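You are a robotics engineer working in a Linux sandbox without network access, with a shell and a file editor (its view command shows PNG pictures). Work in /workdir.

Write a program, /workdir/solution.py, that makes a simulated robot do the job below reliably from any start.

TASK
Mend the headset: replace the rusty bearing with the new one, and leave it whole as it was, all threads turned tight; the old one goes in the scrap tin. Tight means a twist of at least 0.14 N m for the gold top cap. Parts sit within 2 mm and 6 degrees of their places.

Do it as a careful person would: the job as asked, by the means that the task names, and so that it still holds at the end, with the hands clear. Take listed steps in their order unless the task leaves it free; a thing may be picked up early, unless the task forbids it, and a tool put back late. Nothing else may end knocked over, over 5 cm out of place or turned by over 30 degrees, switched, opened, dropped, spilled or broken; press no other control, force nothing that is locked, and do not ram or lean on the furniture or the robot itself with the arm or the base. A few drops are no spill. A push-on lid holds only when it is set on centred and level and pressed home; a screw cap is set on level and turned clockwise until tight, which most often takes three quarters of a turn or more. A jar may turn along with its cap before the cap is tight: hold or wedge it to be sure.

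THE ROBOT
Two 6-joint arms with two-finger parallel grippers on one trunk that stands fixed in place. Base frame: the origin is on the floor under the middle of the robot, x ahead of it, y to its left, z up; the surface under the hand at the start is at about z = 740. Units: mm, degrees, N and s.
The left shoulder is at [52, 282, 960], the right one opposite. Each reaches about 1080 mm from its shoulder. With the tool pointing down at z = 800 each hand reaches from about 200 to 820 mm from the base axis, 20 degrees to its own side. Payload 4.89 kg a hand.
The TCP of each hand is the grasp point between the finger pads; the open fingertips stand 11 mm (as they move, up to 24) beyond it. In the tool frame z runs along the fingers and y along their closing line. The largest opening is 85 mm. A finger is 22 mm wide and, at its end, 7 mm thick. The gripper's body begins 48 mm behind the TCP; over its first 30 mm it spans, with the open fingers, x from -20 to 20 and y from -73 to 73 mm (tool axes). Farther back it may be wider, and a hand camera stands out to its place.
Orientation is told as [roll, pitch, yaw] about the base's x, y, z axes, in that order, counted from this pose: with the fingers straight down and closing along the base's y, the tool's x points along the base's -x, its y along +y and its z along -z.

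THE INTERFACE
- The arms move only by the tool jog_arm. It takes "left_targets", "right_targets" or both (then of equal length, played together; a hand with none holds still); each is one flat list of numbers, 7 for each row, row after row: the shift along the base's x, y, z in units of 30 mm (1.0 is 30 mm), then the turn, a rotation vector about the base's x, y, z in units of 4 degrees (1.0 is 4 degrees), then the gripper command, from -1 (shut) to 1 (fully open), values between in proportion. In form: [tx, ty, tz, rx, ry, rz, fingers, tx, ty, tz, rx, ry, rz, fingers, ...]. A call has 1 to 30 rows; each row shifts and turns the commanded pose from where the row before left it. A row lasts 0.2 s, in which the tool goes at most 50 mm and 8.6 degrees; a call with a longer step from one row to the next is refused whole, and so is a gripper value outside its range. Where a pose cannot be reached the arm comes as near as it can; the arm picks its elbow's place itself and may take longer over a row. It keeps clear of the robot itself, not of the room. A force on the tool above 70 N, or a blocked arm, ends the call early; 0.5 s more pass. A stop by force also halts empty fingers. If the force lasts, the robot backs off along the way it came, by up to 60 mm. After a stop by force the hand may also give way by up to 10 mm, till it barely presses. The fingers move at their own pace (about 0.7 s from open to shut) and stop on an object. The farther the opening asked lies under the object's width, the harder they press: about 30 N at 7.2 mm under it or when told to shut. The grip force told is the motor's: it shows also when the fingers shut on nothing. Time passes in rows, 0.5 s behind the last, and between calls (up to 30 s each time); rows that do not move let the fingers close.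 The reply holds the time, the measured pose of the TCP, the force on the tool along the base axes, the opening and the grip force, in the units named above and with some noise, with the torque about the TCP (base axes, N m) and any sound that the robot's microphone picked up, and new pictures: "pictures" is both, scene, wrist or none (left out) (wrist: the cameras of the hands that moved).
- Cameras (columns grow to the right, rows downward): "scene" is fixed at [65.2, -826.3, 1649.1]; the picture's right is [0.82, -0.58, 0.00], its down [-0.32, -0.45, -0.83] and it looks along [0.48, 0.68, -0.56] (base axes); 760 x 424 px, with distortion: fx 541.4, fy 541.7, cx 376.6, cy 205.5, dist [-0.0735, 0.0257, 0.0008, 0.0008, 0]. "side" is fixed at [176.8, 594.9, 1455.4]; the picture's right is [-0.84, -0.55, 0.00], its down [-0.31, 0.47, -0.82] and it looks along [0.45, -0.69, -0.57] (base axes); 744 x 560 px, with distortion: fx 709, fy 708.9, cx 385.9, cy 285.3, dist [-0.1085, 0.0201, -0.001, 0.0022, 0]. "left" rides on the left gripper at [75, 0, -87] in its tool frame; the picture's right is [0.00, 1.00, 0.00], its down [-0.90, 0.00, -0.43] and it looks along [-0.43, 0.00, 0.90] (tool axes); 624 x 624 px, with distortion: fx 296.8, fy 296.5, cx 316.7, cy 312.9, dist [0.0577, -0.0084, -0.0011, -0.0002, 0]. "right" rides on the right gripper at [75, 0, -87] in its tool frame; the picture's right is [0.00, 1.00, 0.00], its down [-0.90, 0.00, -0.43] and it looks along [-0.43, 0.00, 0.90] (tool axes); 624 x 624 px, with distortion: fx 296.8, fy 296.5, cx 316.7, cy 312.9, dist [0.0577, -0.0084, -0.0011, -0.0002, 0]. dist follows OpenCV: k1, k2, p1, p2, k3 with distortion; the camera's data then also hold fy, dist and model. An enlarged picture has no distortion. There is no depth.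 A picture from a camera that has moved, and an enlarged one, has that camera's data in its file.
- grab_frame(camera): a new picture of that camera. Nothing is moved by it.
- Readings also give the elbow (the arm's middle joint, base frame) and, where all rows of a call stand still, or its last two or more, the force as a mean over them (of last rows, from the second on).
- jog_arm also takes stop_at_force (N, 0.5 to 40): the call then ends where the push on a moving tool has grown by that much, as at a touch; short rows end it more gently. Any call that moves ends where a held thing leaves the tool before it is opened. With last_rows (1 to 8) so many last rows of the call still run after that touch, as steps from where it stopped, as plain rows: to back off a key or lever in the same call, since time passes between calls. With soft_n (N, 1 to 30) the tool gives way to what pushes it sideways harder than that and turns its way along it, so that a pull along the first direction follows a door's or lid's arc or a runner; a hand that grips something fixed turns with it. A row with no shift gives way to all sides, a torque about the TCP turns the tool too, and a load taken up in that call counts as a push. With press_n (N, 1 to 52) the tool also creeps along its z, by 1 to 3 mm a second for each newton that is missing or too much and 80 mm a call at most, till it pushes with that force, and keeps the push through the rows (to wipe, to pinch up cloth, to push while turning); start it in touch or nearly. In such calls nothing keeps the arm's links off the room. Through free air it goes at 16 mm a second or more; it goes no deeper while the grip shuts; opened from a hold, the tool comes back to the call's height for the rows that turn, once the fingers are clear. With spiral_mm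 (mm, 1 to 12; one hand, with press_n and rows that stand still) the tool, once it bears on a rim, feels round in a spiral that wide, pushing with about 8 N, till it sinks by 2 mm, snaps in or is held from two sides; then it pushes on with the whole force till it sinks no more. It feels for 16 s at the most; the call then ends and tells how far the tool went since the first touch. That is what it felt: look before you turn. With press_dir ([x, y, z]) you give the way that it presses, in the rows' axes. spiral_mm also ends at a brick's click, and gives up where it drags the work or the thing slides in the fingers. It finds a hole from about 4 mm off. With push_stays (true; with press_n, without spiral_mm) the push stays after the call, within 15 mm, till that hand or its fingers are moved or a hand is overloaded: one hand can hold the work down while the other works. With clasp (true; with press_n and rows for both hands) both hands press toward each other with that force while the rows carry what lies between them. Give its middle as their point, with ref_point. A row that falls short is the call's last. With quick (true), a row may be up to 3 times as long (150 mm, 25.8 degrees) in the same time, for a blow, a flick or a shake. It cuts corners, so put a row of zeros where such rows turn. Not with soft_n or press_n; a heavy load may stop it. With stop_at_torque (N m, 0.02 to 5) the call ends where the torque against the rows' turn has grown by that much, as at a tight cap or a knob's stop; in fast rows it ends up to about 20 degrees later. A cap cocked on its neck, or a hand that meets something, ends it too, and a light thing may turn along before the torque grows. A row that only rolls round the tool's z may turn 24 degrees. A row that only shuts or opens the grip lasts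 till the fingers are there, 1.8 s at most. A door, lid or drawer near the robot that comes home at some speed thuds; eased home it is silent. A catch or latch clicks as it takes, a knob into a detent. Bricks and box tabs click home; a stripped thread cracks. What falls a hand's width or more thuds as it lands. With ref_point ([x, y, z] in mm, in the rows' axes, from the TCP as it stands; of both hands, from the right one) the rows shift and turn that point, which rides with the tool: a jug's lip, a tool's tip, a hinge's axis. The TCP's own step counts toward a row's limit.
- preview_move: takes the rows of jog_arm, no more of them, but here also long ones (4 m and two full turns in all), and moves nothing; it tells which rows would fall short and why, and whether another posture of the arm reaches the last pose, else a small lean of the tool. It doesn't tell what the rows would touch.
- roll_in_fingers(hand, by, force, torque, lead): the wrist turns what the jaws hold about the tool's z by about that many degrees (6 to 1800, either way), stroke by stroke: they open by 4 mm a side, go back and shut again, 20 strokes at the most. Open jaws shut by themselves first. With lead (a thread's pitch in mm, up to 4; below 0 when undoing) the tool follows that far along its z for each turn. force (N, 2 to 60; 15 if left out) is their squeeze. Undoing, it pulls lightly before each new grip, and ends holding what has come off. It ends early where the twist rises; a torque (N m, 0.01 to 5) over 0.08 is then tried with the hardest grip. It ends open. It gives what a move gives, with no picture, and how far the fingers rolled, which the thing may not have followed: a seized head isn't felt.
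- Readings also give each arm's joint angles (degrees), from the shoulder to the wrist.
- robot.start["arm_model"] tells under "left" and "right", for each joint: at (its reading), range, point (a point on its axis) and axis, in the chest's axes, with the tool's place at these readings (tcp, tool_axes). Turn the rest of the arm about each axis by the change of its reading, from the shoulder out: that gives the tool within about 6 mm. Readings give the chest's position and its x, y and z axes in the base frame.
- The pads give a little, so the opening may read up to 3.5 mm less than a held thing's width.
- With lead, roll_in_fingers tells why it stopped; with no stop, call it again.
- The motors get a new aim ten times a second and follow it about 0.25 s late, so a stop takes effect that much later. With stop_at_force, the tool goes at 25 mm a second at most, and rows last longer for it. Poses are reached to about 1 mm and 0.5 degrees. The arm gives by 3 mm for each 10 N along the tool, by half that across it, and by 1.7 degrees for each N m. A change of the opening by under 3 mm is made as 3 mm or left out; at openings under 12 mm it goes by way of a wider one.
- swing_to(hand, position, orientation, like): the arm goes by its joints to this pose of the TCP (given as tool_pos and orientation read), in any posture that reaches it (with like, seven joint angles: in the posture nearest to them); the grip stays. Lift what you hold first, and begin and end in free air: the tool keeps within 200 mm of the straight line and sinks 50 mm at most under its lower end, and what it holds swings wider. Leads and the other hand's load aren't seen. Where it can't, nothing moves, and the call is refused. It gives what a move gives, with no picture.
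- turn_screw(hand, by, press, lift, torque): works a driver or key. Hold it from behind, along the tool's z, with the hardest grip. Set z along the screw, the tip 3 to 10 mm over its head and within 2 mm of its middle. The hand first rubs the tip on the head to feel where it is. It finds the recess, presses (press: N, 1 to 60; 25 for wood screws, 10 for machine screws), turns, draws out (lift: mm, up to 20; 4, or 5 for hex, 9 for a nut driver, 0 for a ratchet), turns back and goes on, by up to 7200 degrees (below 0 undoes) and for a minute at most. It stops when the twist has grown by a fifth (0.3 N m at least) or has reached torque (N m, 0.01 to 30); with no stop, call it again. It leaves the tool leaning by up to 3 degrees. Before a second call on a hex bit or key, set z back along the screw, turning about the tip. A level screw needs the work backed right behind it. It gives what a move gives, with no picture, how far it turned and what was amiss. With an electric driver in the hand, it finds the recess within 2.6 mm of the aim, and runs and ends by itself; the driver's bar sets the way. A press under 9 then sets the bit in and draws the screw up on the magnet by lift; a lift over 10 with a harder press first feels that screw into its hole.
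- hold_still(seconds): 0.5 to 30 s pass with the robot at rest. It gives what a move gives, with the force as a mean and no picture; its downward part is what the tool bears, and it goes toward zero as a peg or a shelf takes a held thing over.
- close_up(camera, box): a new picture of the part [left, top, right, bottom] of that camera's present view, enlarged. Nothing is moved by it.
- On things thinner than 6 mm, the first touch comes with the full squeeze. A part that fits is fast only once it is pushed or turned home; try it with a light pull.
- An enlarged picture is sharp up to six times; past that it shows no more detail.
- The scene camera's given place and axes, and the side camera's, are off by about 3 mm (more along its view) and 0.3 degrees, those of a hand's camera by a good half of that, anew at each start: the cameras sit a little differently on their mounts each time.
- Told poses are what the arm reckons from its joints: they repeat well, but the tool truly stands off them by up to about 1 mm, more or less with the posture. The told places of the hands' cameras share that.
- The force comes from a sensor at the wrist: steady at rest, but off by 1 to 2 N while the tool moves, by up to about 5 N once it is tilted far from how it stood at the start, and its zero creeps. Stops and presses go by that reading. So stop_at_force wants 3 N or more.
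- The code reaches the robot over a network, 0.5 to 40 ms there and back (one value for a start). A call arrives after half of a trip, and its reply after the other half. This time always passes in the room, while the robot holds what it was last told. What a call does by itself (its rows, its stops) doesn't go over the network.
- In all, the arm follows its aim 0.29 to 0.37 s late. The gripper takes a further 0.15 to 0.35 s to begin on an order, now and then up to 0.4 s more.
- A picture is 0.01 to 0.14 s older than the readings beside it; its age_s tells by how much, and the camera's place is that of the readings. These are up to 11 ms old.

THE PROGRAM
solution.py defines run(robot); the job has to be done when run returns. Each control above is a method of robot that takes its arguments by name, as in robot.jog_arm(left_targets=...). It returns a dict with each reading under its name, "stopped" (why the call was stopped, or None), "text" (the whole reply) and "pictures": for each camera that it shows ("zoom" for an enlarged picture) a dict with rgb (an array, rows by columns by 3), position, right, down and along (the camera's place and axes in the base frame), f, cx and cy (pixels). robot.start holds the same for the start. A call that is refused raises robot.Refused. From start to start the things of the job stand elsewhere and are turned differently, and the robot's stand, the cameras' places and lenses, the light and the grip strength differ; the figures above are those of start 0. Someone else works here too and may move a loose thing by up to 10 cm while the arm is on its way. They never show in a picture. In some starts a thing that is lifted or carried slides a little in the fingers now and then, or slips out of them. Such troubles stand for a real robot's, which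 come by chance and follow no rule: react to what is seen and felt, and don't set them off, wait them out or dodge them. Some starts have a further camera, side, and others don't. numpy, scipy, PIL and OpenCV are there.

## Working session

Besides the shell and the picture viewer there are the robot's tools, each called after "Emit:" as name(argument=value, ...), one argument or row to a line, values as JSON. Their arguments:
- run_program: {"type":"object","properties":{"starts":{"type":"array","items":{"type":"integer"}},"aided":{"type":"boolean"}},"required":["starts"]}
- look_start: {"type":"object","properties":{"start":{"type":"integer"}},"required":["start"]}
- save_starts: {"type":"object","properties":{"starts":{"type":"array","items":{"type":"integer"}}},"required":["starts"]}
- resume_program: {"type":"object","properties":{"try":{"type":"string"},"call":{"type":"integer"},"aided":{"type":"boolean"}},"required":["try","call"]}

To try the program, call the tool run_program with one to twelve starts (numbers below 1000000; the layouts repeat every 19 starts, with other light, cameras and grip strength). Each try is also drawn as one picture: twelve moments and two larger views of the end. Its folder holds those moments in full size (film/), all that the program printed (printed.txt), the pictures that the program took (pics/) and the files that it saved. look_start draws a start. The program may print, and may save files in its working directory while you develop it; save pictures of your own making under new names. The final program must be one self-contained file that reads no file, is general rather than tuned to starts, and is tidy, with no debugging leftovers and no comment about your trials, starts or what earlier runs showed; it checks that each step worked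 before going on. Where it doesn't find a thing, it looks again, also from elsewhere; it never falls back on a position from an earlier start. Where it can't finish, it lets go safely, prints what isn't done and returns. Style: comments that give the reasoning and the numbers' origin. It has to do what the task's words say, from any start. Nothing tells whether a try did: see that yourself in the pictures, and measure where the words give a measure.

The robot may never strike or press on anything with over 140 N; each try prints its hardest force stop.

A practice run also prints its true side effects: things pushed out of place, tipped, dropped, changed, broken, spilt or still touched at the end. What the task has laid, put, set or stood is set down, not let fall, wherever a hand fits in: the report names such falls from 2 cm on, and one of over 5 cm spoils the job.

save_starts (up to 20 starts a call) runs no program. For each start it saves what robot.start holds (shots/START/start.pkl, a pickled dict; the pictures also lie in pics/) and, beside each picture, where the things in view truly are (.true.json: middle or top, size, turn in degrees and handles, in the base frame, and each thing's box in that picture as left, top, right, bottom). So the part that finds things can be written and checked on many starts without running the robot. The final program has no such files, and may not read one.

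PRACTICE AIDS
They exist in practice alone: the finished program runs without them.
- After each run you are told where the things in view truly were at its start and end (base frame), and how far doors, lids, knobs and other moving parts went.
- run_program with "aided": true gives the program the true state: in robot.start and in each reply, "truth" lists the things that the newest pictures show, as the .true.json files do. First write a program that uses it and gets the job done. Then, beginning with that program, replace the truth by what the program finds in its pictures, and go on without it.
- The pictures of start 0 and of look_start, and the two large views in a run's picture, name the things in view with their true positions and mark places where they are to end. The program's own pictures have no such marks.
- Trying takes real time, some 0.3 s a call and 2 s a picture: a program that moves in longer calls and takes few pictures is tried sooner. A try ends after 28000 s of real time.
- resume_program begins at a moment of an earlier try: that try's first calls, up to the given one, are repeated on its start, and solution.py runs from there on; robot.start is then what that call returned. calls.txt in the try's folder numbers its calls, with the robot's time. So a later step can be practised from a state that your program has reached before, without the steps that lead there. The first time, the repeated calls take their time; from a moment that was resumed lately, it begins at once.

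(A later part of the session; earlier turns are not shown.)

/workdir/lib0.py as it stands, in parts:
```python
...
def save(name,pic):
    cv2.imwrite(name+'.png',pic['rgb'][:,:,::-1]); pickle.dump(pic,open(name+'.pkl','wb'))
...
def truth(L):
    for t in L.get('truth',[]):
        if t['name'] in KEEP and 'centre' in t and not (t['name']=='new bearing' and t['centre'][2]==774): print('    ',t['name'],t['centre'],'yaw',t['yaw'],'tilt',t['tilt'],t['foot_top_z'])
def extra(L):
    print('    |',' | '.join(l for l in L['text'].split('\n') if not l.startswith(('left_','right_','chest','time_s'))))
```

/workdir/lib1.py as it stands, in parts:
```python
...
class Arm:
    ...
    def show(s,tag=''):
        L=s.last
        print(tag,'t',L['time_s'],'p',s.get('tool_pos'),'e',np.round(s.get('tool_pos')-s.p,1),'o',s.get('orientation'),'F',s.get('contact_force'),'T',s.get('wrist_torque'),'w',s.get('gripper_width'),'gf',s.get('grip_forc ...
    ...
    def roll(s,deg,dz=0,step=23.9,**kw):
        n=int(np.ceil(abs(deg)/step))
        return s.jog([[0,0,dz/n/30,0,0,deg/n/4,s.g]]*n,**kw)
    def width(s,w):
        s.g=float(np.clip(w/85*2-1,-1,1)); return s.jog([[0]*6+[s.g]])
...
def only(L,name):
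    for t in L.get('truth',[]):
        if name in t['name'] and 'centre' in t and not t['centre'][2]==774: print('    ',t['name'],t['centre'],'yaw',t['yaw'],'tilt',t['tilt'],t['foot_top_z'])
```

View /workdir/v/t.jpg

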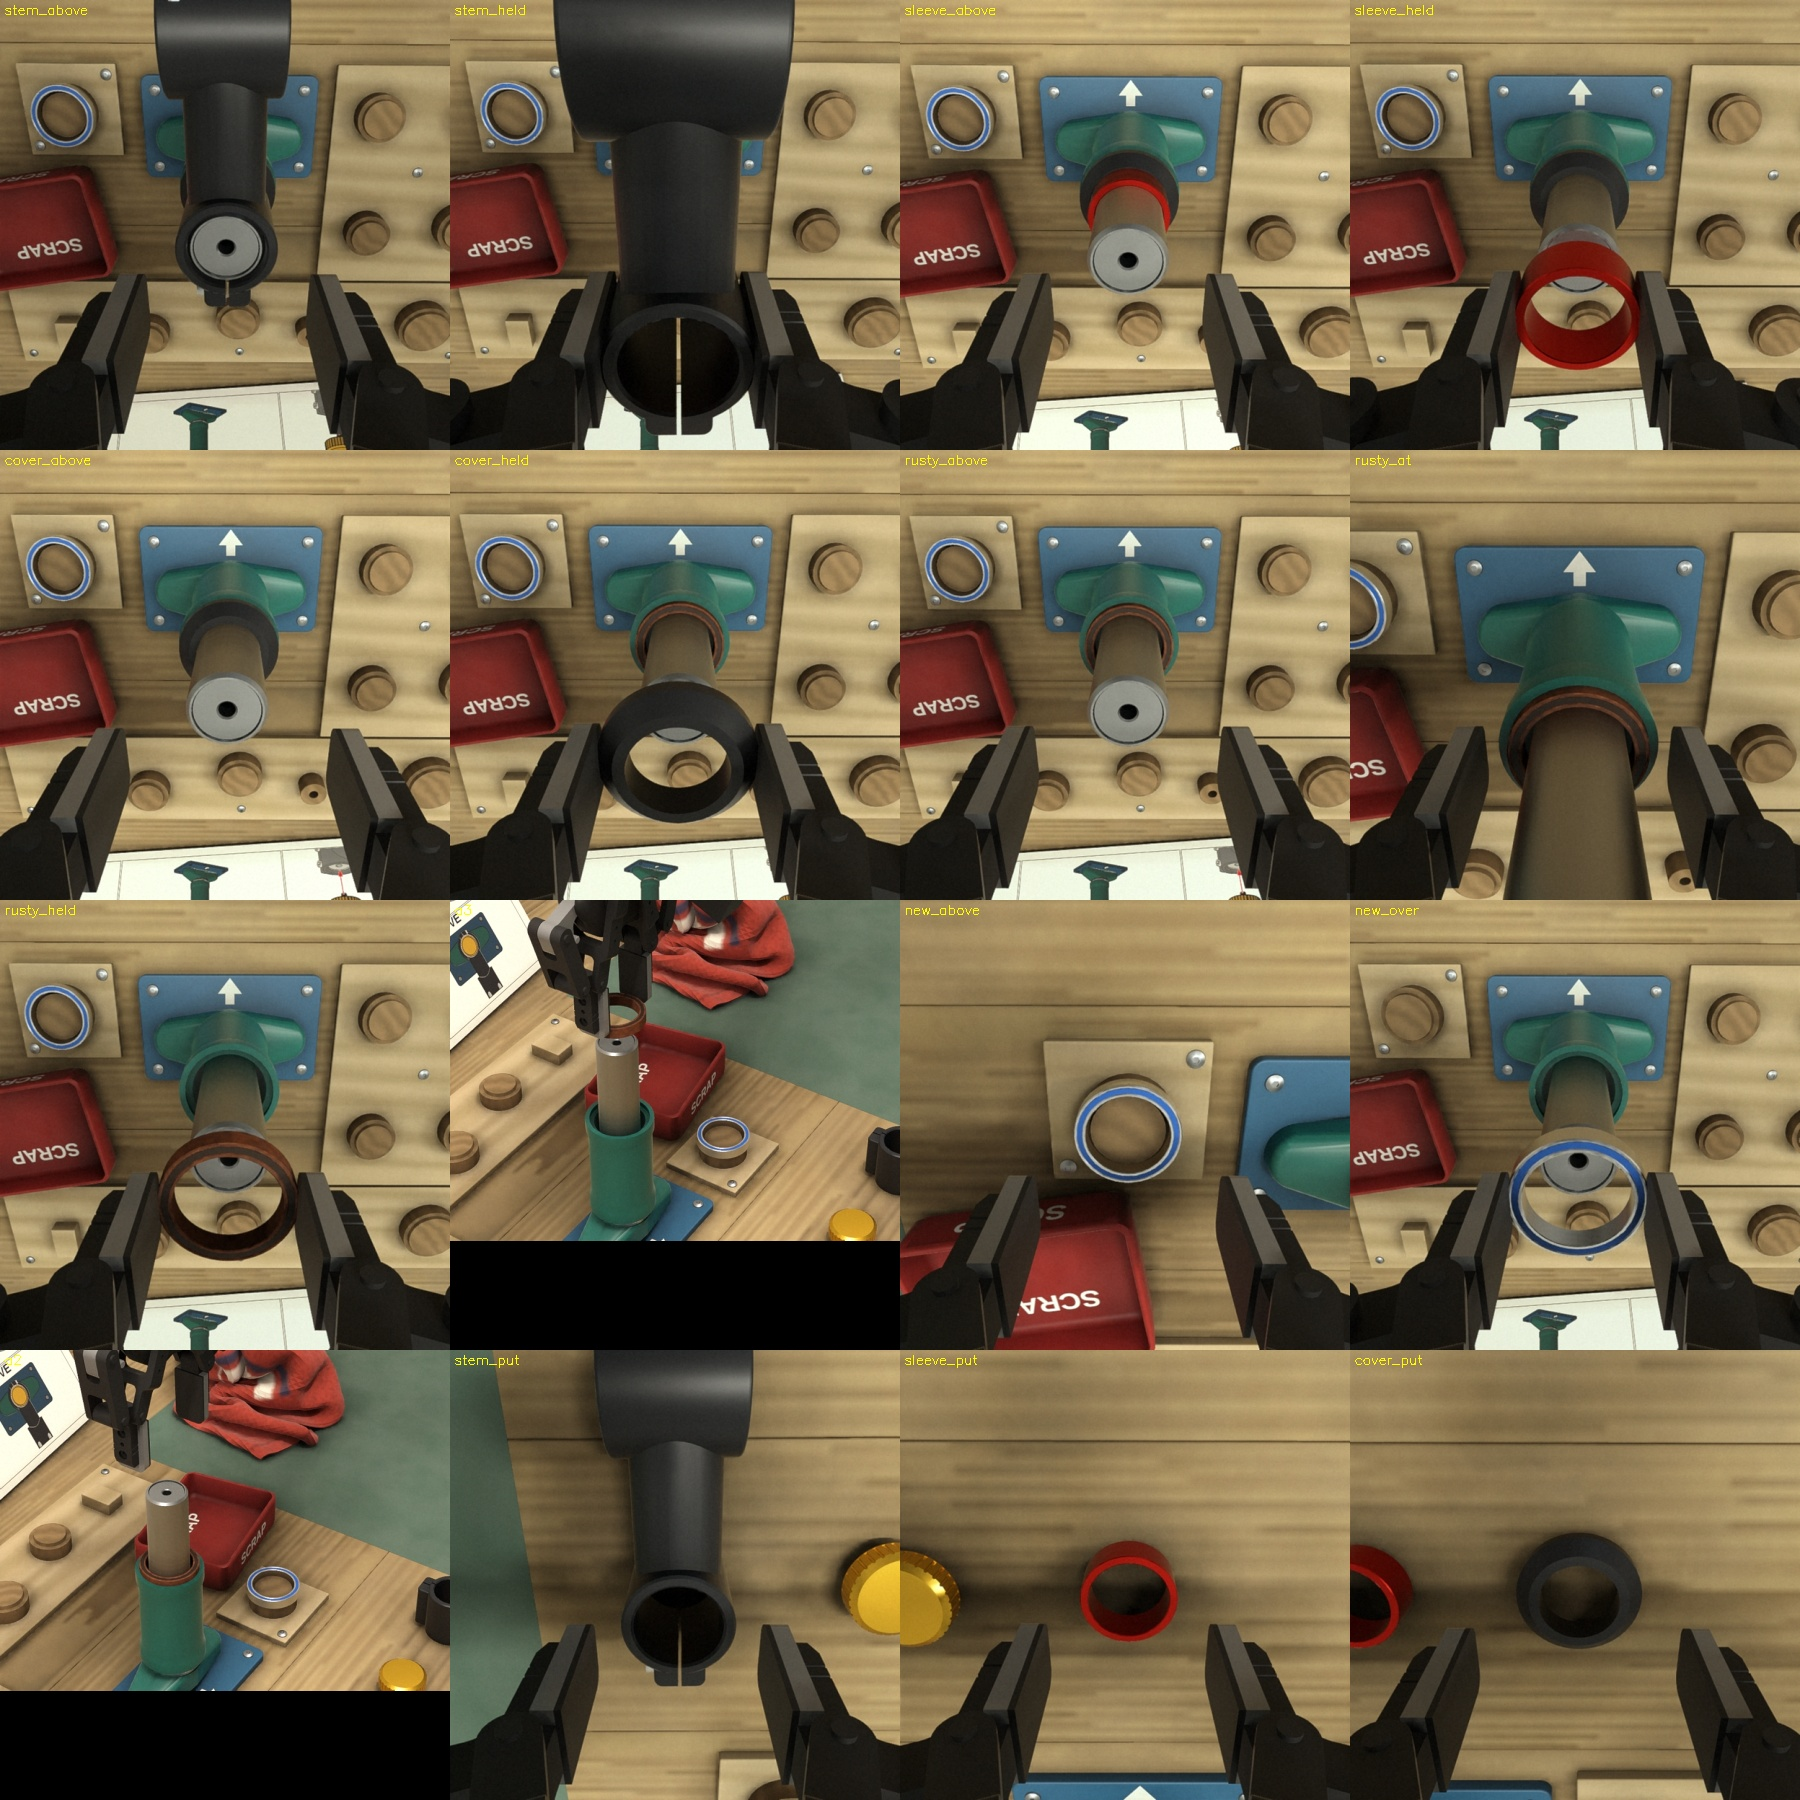

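```bash
cd /workdir; cat > solution.py <<'EOF'
import sys,os
sys.path.insert(0,'/workdir')
def run(robot):
    from lib1 import Arm,save,np,truth,extra,tip,only
    np.set_printoptions(suppress=True)
    print(list(robot.start))
    a=Arm(robot,'right')
    H=np.array([605,25.]); O=[0,0,0]
    Z=[156,156,468,468]
    a.go([678,-127,965],O); a.show('over'); extra(a.last); only(a.pic('r1',Z),'rusty')
    a.go([678,-127,775.6],O,step=30); a.show('low'); extra(a.last); only(a.pic('r2',Z),'rusty')
    r=robot.close_up(camera='scene',box=[340,240,500,380]); save('sc',r['pictures']['zoom']); truth(r)
    a.dz(-10,step=2,stop_at_force=3); a.show('  down'); extra(a.last); only(a.pic('r3',Z),'rusty')
EOF
```

```text
(no output)
```

Emit:
resume_program(
  try="006_start0",
  call=105,
  aided=true,
)

```text
start 0: the program ran to its end; ended at 143 s after 7 calls; force stops 3, the hardest at 98 N; side effects: none; picture: runs/007_start0/film.png
truly, at the start (base frame, mm): green head tube middle [605.0, 25.0, 815.0], turned -90.0 degrees; new bearing middle [588.0, -87.0, 762.0], turned -90.0 degrees; black bearing cover middle [605.0, 25.0, 862.0], turned -90.0 degrees; red steerer sleeve middle [605.0, 25.0, 875.0], turned -90.0 degrees; short black stem middle [573.0, 25.0, 903.0], turned -90.0 degrees; gold top cap middle [605.0, 25.0, 924.0], turned -90.0 degrees; scrap tin top [678.0, -127.0, 744.0], turned -80.0 degrees; black cog spacer middle [575.0, 310.0, 761.0], turned -90.0 degrees
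truly, at the end (base frame, mm): green head tube middle [605.0, 25.0, 815.0], turned -90.0 degrees; new bearing middle [588.0, -87.0, 762.0], turned -90.0 degrees; black bearing cover middle [501.0, 77.0, 746.0], turned -90.0 degrees; red steerer sleeve middle [460.0, 20.0, 747.0], turned -90.0 degrees; short black stem middle [428.0, -141.0, 760.0], turned -90.0 degrees; gold top cap middle [460.0, -60.0, 750.0], turned -73.0 degrees; rusty bearing middle [605.0, 25.0, 855.0], turned -90.0 degrees; scrap tin top [678.0, -127.0, 744.0], turned -80.0 degrees; scrap tin middle [678.0, -127.0, 754.0], turned -80.0 degrees; black cog spacer middle [575.0, 310.0, 761.0], turned -90.0 degrees; black cog spacer middle [645.0, 310.0, 761.0], turned -90.0 degrees; black cog spacer middle [715.0, 310.0, 761.0], turned -90.0 degrees; headset leaflet middle [952.0, -19.0, 873.0], turned -84.0 degrees; red lockring middle [805.0, 310.0, 760.0], turned -90.0 degrees; black cog spacer middle [575.0, 380.0, 761.0], turned -90.0 degrees; gold base shim middle [645.0, 380.0, 761.0], turned -90.0 degrees
orce', 'right_wrist_torque', 'right_gripper_width', 'right_grip_force', 'right_joint angles', 'right_elbow', "right joints allow a turn about the tool's z of", 'chest position', 'chest axes', 'stops so far', 'stopped in row 4 (right hand)', 'truth', 'pictures', 'arm_model']
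over t 141.2 p [604.9  24.9 886.1] e [0. 0. 0.] o [0.6 1.3 0.4] F [ 1.4  5.6 -3.4] T [ 0.32 -0.13  0.11] w 27.9 gf 29.6 j6 27.4 stopped in row 3 (right hand): the force on the tool passed its limit 
    | right joints allow a turn about the tool's z of: [140.0, -200.0] | stops so far: 2, the hardest at 75 N | stopped in row 3 (right hand): the force on the tool passed its limit at 75 N (the readings are from after the stop); the commanded pose is now the measured one
     rusty bearing [605.0, 25.0, 855.0] yaw -90.0 tilt 0 [851.0, 859.0]
low t 142.4 p [605.7  24.8 886.1] e [0. 0. 0.] o [0.6 0.9 1.6] F [-1.5  5.1  1.3] T [-0.35  0.09  0.04] w 27.9 gf 30.1 j6 26.2 stopped in row 3 (right hand): the force on the tool passed its limit 
    | right joints allow a turn about the tool's z of: [150.0, -200.0] | stops so far: 3, the hardest at 98 N | stopped in row 3 (right hand): the force on the tool passed its limit at 98 N (the readings are from after the stop); the commanded pose is now the measured one
     rusty bearing [605.0, 25.0, 855.0] yaw -90.0 tilt 0 [851.0, 859.0]
     green head tube [605.0, 25.0, 815.0] yaw -90.0 tilt 0 [775.0, 855.0]
     new bearing [588.0, -87.0, 762.0] yaw -90.0 tilt 0 [758.0, 766.0]
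     black bearing cover [501.0, 77.0, 746.0] yaw -90.0 tilt 0 [740.0, 751.0]
     red steerer sleeve [460.0, 20.0, 747.0] yaw -90.0 tilt 0 [740.0, 755.0]
     short black stem [428.0, -141.0, 760.0] yaw -90.0 tilt 0 [740.0, 780.0]
     gold top cap [460.0, -60.0, 750.0] yaw -73.0 tilt 0 [740.0, 760.0]
     rusty bearing [605.0, 25.0, 855.0] yaw -90.0 tilt 0 [851.0, 859.0]
     scrap tin [678.0, -127.0, 754.0] yaw -80.0 tilt 0 [740.0, 768.0]
  down t 143.4 p [605.7  24.8 886.2] e [0. 0. 0.] o [0.5 1.  1.5] F [-2.9  1.8  1.2] T [-0.26  0.09 -0.37] w 27.9 gf 29.7 j6 26.4 stopped in row 2 (right hand): the force on the tool changed by as muc
    | right joints allow a turn about the tool's z of: [150.0, -200.0] | stops so far: 3, the hardest at 98 N | stopped in row 2 (right hand): the force on the tool changed by as much as was asked; the commanded pose now lies on the row's line, as far along as the tool got
     rusty bearing [605.0, 25.0, 855.0] yaw -90.0 tilt 0 [851.0, 859.0]
```

View /workdir/runs/007_start0/film.png

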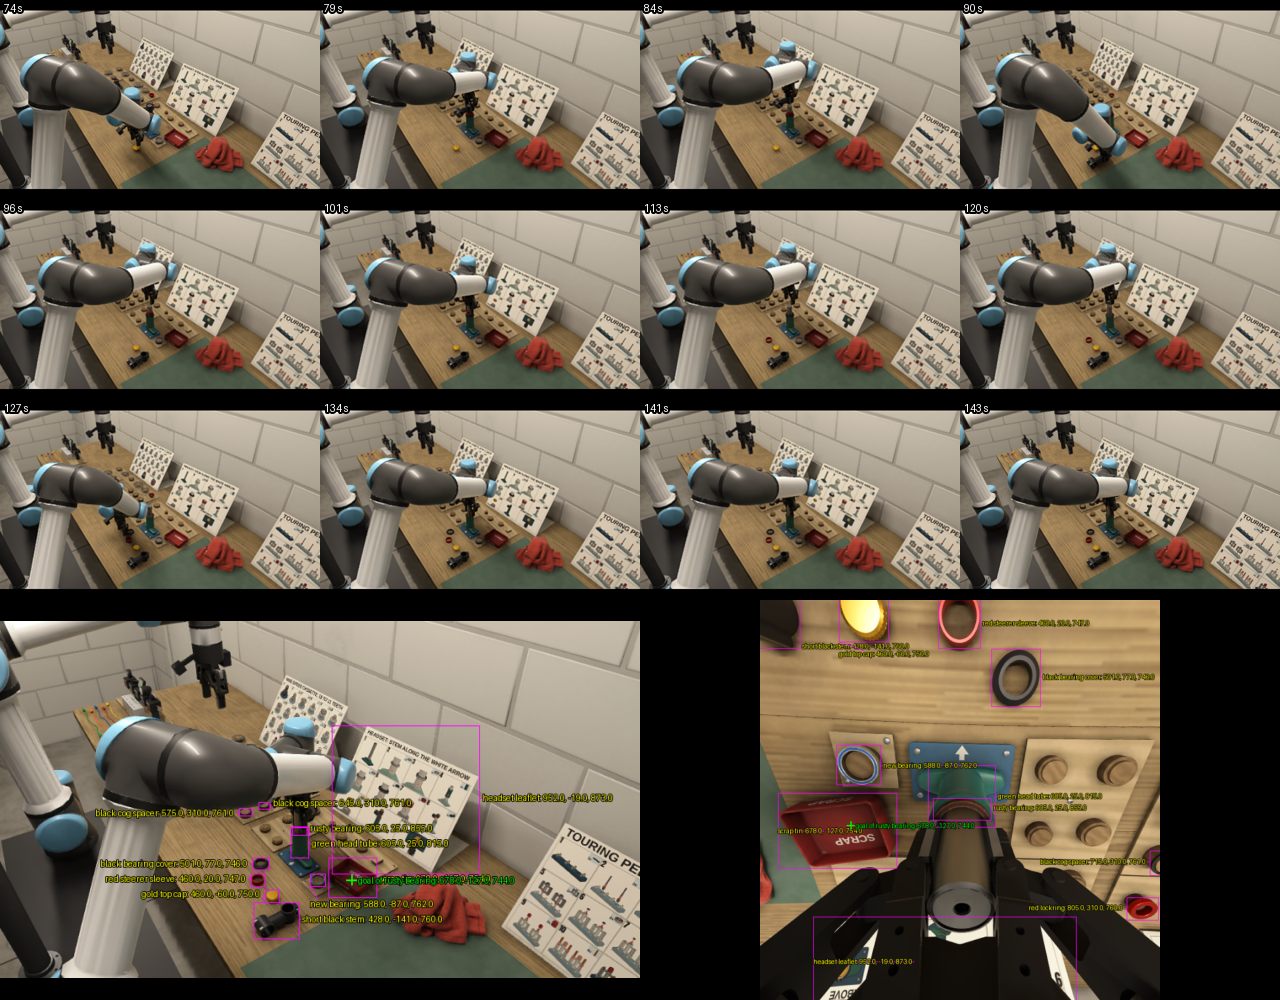

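```bash
cd /workdir; paste runs/006_start0/calls.txt runs/007_start0/calls.txt | sed -n '44,112p' | awk '{print $1,$2,$4,$6}' | tr '\n' ';'; ls runs/007_start0/film
```

```text
44 73.6 close_up 73.6;45 73.7 close_up 73.7;46 75.7 jog_arm 75.7;47 77.3 jog_arm 77.3;48 77.3 close_up 77.3;49 78.6 jog_arm 78.6;50 79.5 jog_arm 79.5;51 79.5 close_up 79.5;52 81.6 jog_arm 81.6;53 82.8 jog_arm 82.8;54 84.4 jog_arm 84.4;55 84.4 close_up 84.4;56 86.3 jog_arm 86.3;57 88.3 jog_arm 88.3;58 89.9 jog_arm 89.8;59 91.1 jog_arm 91.0;60 92.1 jog_arm 92.0;61 92.1 close_up 92.0;62 93.8 jog_arm 93.7;63 93.8 close_up 93.7;64 95.7 jog_arm 95.6;65 95.7 close_up 95.6;66 97.0 jog_arm 96.8;67 97.8 jog_arm 97.7;68 97.8 close_up 97.7;69 99.7 jog_arm 99.6;70 101.1 jog_arm 101.0;71 102.9 jog_arm 102.8;72 102.9 close_up 102.8;73 104.4 jog_arm 104.3;74 106.4 jog_arm 106.3;75 108.0 jog_arm 107.8;76 109.2 jog_arm 109.0;77 110.0 jog_arm 109.8;78 110.0 close_up 109.9;79 111.5 jog_arm 111.3;80 112.9 jog_arm 112.8;81 112.9 close_up 112.8;82 114.4 jog_arm 114.2;83 115.2 jog_arm 115.1;84 115.2 close_up 115.1;85 117.1 jog_arm 117.0;86 118.4 jog_arm 118.2;87 120.4 jog_arm 120.2;88 120.4 close_up 120.2;89 122.1 jog_arm 121.8;90 124.1 jog_arm 123.8;91 125.5 jog_arm 125.1;92 126.8 jog_arm 126.7;93 127.6 jog_arm 127.5;94 127.6 close_up 127.5;95 129.3 jog_arm 129.2;96 130.9 jog_arm 130.8;97 130.9 close_up 130.8;98 132.4 jog_arm 132.3;99 132.4 close_up 132.4;100 133.9 jog_arm 133.8;101 134.7 jog_arm 134.7;102 134.8 close_up 134.7;103 136.6 jog_arm 136.8;104 138.1 jog_arm 138.2;105 140.1 jog_arm 139.5;106 140.1 close_up 141.2;107 140.2 close_up 141.2;108 141.7 jog_arm 142.4;109 143.8 jog_arm 142.4;110 145.5 jog_arm 142.5;111 146.9 jog_arm 143.4;112 147.9 jog_arm 143.4;00_74s.png
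01_79s.png
02_84s.png
03_90s.png
04_96s.png
05_101s.png
06_113s.png
07_120s.png
08_127s.png
09_134s.png
10_141s.png
11_143s.png
```

```bash
cd /workdir; cat > solution.py <<'EOF'
import sys,os,time
sys.path.insert(0,'/workdir')
def run(robot):
    from lib1 import Arm,save,np,truth,extra,tip,only
    np.set_printoptions(suppress=True)
    print(time.strftime('%X'))
    a=Arm(robot,'right')
    H=[t for t in robot.start['truth'] if 'cap' in t['name']][0]['centre']
    a.go([H[0],H[1],975],[0,0,0]); a.show('arrive')
    a.last=robot.hold_still(seconds=1); a.show('hold')
    def P(t): print(t,a.get('tool_pos')-[H[0],H[1],975],a.get('orientation'),a.last['time_s'])
    for d in ([.3,0,0],[.3,0,0],[.3,0,0],[-.3,0,0],[-.3,0,0],[-.3,0,0],[0,0,0],[0,.5,0],[0,-.5,0],[0,0,.5],[0,0,-.5],[-30,0,0],[30,0,0],[0,30,0],[0,-30,0],[0,0,-10],[0,0,10]):
        a.jog([[*(np.array(d)/30),0,0,0,1]]); P(d)
    for k in range(2):
        a.roll(120); P('roll'); a.roll(-120); P('back')
    a.width(40); P('w'); a.width(85); P('w')
    r=robot.preview_move(right_targets=[0,0,1,0,0,0,1, 2,0,0,0,0,0,1]); print(r['text'], list(r))
    print(time.strftime('%X'))
EOF
```

```text
(no output)
```

Emit:
run_program(
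  starts=[1,2],
  aided=true,
)

```text
start 1: the program ran to its end; ended at 30 s after 26 calls; force stops 0; side effects: none; picture: runs/008_start1/film.png
truly, at the start (base frame, mm): green head tube middle [905.0, -175.0, 815.0], turned -90.0 degrees; new bearing middle [888.0, -287.0, 762.0], turned -90.0 degrees; black bearing cover middle [905.0, -175.0, 862.0], turned -90.0 degrees; red steerer sleeve middle [905.0, -175.0, 875.0], turned -90.0 degrees; short black stem middle [873.0, -175.0, 903.0], turned -90.0 degrees; gold top cap middle [905.0, -175.0, 924.0], turned -90.0 degrees; scrap tin top [895.0, -381.0, 744.0], turned 19.0 degrees
truly, at the end (base frame, mm): green head tube middle [905.0, -175.0, 815.0], turned -90.0 degrees; new bearing middle [888.0, -287.0, 762.0], turned -90.0 degrees; black bearing cover middle [905.0, -175.0, 862.0], turned -90.0 degrees; red steerer sleeve middle [905.0, -175.0, 875.0], turned -90.0 degrees; short black stem middle [873.0, -175.0, 903.0], turned -90.0 degrees; gold top cap middle [905.0, -175.0, 924.0], turned -90.0 degrees; scrap tin top [895.0, -381.0, 744.0], turned 19.0 degrees; scrap tin middle [895.0, -381.0, 754.0], turned 19.0 degrees; black cog spacer middle [875.0, 110.0, 761.0], turned -90.0 degrees; black cog spacer middle [945.0, 110.0, 761.0], turned -90.0 degrees; headset leaflet middle [1251.0, -143.0, 873.0], turned -94.0 degrees; black cog spacer middle [1015.0, 110.0, 761.0], turned -90.0 degrees; red lockring middle [1105.0, 110.0, 760.0], turned -90.0 degrees; black cog spacer middle [875.0, 180.0, 761.0], turned -90.0 degrees; gold base shim middle [945.0, 180.0, 761.0], turned -90.0 degrees; black cog spacer middle [1015.0, 180.0, 761.0], turned -90.0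 degrees
11:27:43
arrive t 4.1 p [ 904.5 -175.   975. ] e [-0.5  0.  -0. ] o [0. 0. 0.] F [ 0.2 -0.4  0.1] T [0.06 0.04 0.03] w 85.3 gf 0.0 j6 7.4 
hold t 5.7 p [ 904.6 -175.2  974.9] e [-0.4 -0.2 -0.1] o [0. 0. 0.] F [ 0.4 -0.3 -0.5] T [0.03 0.06 0.02] w 85.3 gf 0.0 j6 7.4 
[0.3, 0, 0] [ 0.7 -0.5 -0.2] [0. 0. 0.] 6.5
[0.3, 0, 0] [ 0.6 -0.5 -0.4] [0. 0. 0.] 7.3
[0.3, 0, 0] [ 0.6 -0.5 -0.4] [0. 0. 0.] 8.1
[-0.3, 0, 0] [ 0.6 -0.5 -0.4] [0. 0. 0.] 8.9
[-0.3, 0, 0] [ 0.6 -0.5 -0.4] [0. 0. 0.] 9.8
[-0.3, 0, 0] [ 0.6 -0.5 -0.4] [0. 0. 0.] 10.6
[0, 0, 0] [ 0.6 -0.5 -0.4] [0. 0. 0.] 11.4
[0, 0.5, 0] [-0.5 -0.2 -0.3] [0. 0. 0.] 12.2
[0, -0.5, 0] [-0.5 -0.2 -0.2] [0. 0. 0.] 13.0
[0, 0, 0.5] [ 0.4 -0.4  0.9] [0. 0. 0.] 13.8
[0, 0, -0.5] [ 0.3 -0.4  0.7] [0. 0. 0.] 14.7
[-30, 0, 0] [-29.6  -0.5   0.1] [0. 0. 0.] 15.5
[30, 0, 0] [-0.2 -0.4  1.1] [ 0.  -0.1  0. ] 16.3
[0, 30, 0] [-1.3 29.5 -0.6] [ 0.1 -0.3  0. ] 17.3
[0, -30, 0] [-0.3 -0.3 -1.2] [0.2 0.  0. ] 18.1
[0, 0, -10] [-0.6 -0.5 -9.7] [ 0.1 -0.2  0. ] 18.9
[0, 0, 10] [-0.6 -0.2 -0.4] [ 0.1 -0.2  0. ] 19.8
roll [-0.1 -0.5  0.1] [ -0.1   0.  120. ] 21.8
back [ 0.  -0.3  0.5] [ 0.2 -0.2 -0.3] 23.7
roll [ 0.  -0.6  0.1] [  0.   -0.2 120.2] 25.5
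back [-0.1 -0.6  0. ] [-0.1 -0.2 -0.3] 27.3
w [-0.2 -0.5  0. ] [-0.1 -0.2 -0.2] 28.7
w [-0.2 -0.5  0. ] [-0.1 -0.2 -0.2] 30.2
right hand would fall short: row 2 (row 2: joint 3 at its end (1 is at the shoulder); short by 62.0 mm and 0.0 degrees; no clear posture reaches the last pose from here; it does with the tool turned by [0.0, -30.0, 0.0] degrees about the base axes) ['stopped', 'text', 'right hand would fall short', 'truth', 'pictures']
11:28:19

start 2: the program ran to its end; ended at 32 s after 26 calls; force stops 0; side effects: none; picture: runs/008_start2/film.png
truly, at the start (base frame, mm): green head tube middle [655.0, -25.0, 815.0], turned -90.0 degrees; new bearing middle [638.0, -137.0, 762.0], turned -90.0 degrees; black bearing cover middle [655.0, -25.0, 862.0], turned -90.0 degrees; red steerer sleeve middle [655.0, -25.0, 875.0], turned -90.0 degrees; short black stem middle [623.0, -25.0, 903.0], turned -90.0 degrees; gold top cap middle [655.0, -25.0, 924.0], turned -90.0 degrees; scrap tin top [728.0, -212.0, 744.0], turned -92.0 degrees; black cog spacer middle [625.0, 260.0, 761.0], turned -90.0 degrees
truly, at the end (base frame, mm): green head tube middle [655.0, -25.0, 815.0], turned -90.0 degrees; new bearing middle [638.0, -137.0, 762.0], turned -90.0 degrees; black bearing cover middle [655.0, -25.0, 862.0], turned -90.0 degrees; red steerer sleeve middle [655.0, -25.0, 875.0], turned -90.0 degrees; short black stem middle [623.0, -25.0, 903.0], turned -90.0 degrees; gold top cap middle [655.0, -25.0, 924.0], turned -90.0 degrees; scrap tin top [728.0, -212.0, 744.0], turned -92.0 degrees; scrap tin middle [728.0, -212.0, 754.0], turned -92.0 degrees; black cog spacer middle [625.0, 260.0, 761.0], turned -90.0 degrees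; black cog spacer middle [695.0, 260.0, 761.0], turned -90.0 degrees; black cog spacer middle [765.0, 260.0, 761.0], turned -90.0 degrees; headset leaflet middle [1009.0, 2.0, 873.0], turned -95.0 degrees; red lockring middle [855.0, 260.0, 760.0], turned -90.0 degrees; black cog spacer middle [625.0, 330.0, 761.0], turned -90.0 degrees; gold base shim middle [695.0, 330.0, 761.0], turned -90.0 degrees; black cog spacer middle [765.0, 330.0, 761.0], turned -90.0 degrees
11:27:43
arrive t 3.1 p [654.9 -24.3 975. ] e [-0.1  0.7  0. ] o [-0.1  0.1  0. ] F [0.7 0.2 0. ] T [-0.04  0.1  -0.01] w 85.1 gf 0.0 j6 22.8 
hold t 4.7 p [655.  -24.7 974.7] e [ 0.   0.3 -0.3] o [0. 0. 0.] F [0.4 0.1 0.6] T [-0.03  0.07 -0.01] w 85.1 gf 0.1 j6 22.8 
[0.3, 0, 0] [ 0.   0.3 -0.3] [0. 0. 0.] 5.5
[0.3, 0, 0] [ 0.5 -0.4 -0.3] [0. 0. 0.] 6.4
[0.3, 0, 0] [ 1.4  0.5 -0.4] [0. 0. 0.] 7.3
[-0.3, 0, 0] [ 1.4  0.5 -0.3] [0. 0. 0.] 8.2
[-0.3, 0, 0] [ 0.2  0.2 -0.2] [0. 0. 0.] 9.1
[-0.3, 0, 0] [ 0.3  0.1 -0.3] [0. 0. 0.] 9.9
[0, 0, 0] [ 0.3  0.1 -0.3] [0. 0. 0.] 10.8
[0, 0.5, 0] [ 0.3  0.1 -0.3] [0. 0. 0.] 11.7
[0, -0.5, 0] [ 0.3  0.1 -0.3] [0. 0. 0.] 12.6
[0, 0, 0.5] [ 0.3  0.1 -0.3] [0. 0. 0.] 13.4
[0, 0, -0.5] [ 0.3  0.1 -0.3] [0. 0. 0.] 14.3
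[-30, 0, 0] [-30.1   0.3  -0.2] [ 0.  -0.1  0. ] 15.2
[30, 0, 0] [ 0.1  0.5 -0.4] [0.  0.1 0. ] 16.1
[0, 30, 0] [ 0.2 30.2  0.1] [0. 0. 0.] 17.9
[0, -30, 0] [ 0.1 -0.1 -0.3] [0. 0. 0.] 19.6
[0, 0, -10] [ 0.3  0.1 -9.9] [0. 0. 0.] 20.5
[0, 0, 10] [-0.3  0.6 -0.1] [0. 0. 0.] 21.4
roll [-0.2  0.6 -0.2] [  0.1  -0.1 120.2] 23.3
back [-0.2  0.5  0. ] [ 0.  -0.1 -0.2] 25.1
roll [-0.1  0.5 -0.1] [  0.    0.1 120.1] 27.0
back [-0.2  0.5 -0.1] [-0.1 -0.2  0. ] 28.9
w [-0.1  0.5  0. ] [ 0.  -0.2  0. ] 30.4
w [-0.1  0.5  0. ] [ 0.  -0.2  0. ] 31.9
every row is in reach ['stopped', 'text', 'every row is in reach', 'truth', 'pictures']
11:28:19
```

```bash
cd /workdir; ls runs; head -3 runs/00[89]*/printed.txt
```

```text
002_start0
003_start0
004_start0
005_start0
006_start0
007_start0
008_start1
008_start2
==> runs/008_start1/printed.txt <==
11:27:43
arrive t 4.1 p [ 904.5 -175.   975. ] e [-0.5  0.  -0. ] o [0. 0. 0.] F [ 0.2 -0.4  0.1] T [0.06 0.04 0.03] w 85.3 gf 0.0 j6 7.4 
hold t 5.7 p [ 904.6 -175.2  974.9] e [-0.4 -0.2 -0.1] o [0. 0. 0.] F [ 0.4 -0.3 -0.5] T [0.03 0.06 0.02] w 85.3 gf 0.0 j6 7.4 

==> runs/008_start2/printed.txt <==
11:27:43
arrive t 3.1 p [654.9 -24.3 975. ] e [-0.1  0.7  0. ] o [-0.1  0.1  0. ] F [0.7 0.2 0. ] T [-0.04  0.1  -0.01] w 85.1 gf 0.0 j6 22.8 
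hold t 4.7 p [655.  -24.7 974.7] e [ 0.   0.3 -0.3] o [0. 0. 0.] F [0.4 0.1 0.6] T [-0.03  0.07 -0.01] w 85.1 gf 0.1 j6 22.8 
```

```bash
cd /workdir; cat > vis0.py <<'EOF'
import numpy as np, cv2, pickle, json, glob
def project(pic,P):
    d=np.asarray(P,float)-pic['position']
    z=d@pic['along']; x=d@pic['right']/z; y=d@pic['down']/z
    if 'dist' in pic:
        k1,k2,p1,p2,k3=pic['dist']; r=np.minimum(x*x+y*y,3); s=1+r*(k1+r*(k2+r*k3))
        x,y=x*s+2*p1*x*y+p2*(r+2*x*x), y*s+p1*(r+2*y*y)+2*p2*x*y
    return np.stack([pic['f']*x+pic['cx'],pic.get('fy',pic['f'])*y+pic['cy']],-1)
def ortho(pic,c,half,z,mm=1.0):
    t=np.arange(-half,half,mm)
    X,Y=np.meshgrid(c[0]-t,c[1]-t,indexing='ij')
    uv=project(pic,np.stack([X,Y,np.full_like(X,z)],-1)).astype(np.float32)
    return cv2.remap(pic['rgb'],uv[...,0],uv[...,1],cv2.INTER_LINEAR)
def start(i):
    s=pickle.load(open(f'/workdir/shots/{i}/start.pkl','rb')); T={}
    for f in glob.glob(f'/workdir/shots/{i}/pics/*.true.json'):
        for t in json.load(open(f))['things']:
            if 'centre' in t and t['centre'][2]==774: continue
            T[t['name']]=t
    return s,T
EOF
python3 -c "
from vis0 import *
p=pickle.load(open('runs/002_start0/top2.pkl','rb'))
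o=ortho(p,[605,25],400,742,0.8)[:,:,::-1].copy()
for k in range(-400,401,100):
    q=int((400-k)/0.8); cv2.line(o,(q,0),(q,999),(255,255,255),1); cv2.line(o,(0,q),(999,q),(255,255,255),1); cv2.putText(o,str(k),(q+2,12),0,0.5,(0,255,255)); cv2.putText(o,str(k),(2,q-2),0,0.5,(0,255,255))
cv2.imwrite('v/t.jpg',o)
ims=[]
for i in range(19):
    s,T=start(i); H=T['gold top cap']['centre']
    c='left' if H[1]>0 else 'right'
    im=cv2.resize(s['pictures'][c]['rgb'],(380,380),interpolation=cv2.INTER_AREA)[:,:,::-1].copy(); cv2.putText(im,str(i),(10,30),0,1,(0,255,255),2); ims.append(im)
ims.append(im*0)
cv2.imwrite('v/t2.jpg',np.vstack([np.hstack(ims[k:k+5]) for k in range(0,20,5)]))
"
```

```text
(no output)
```

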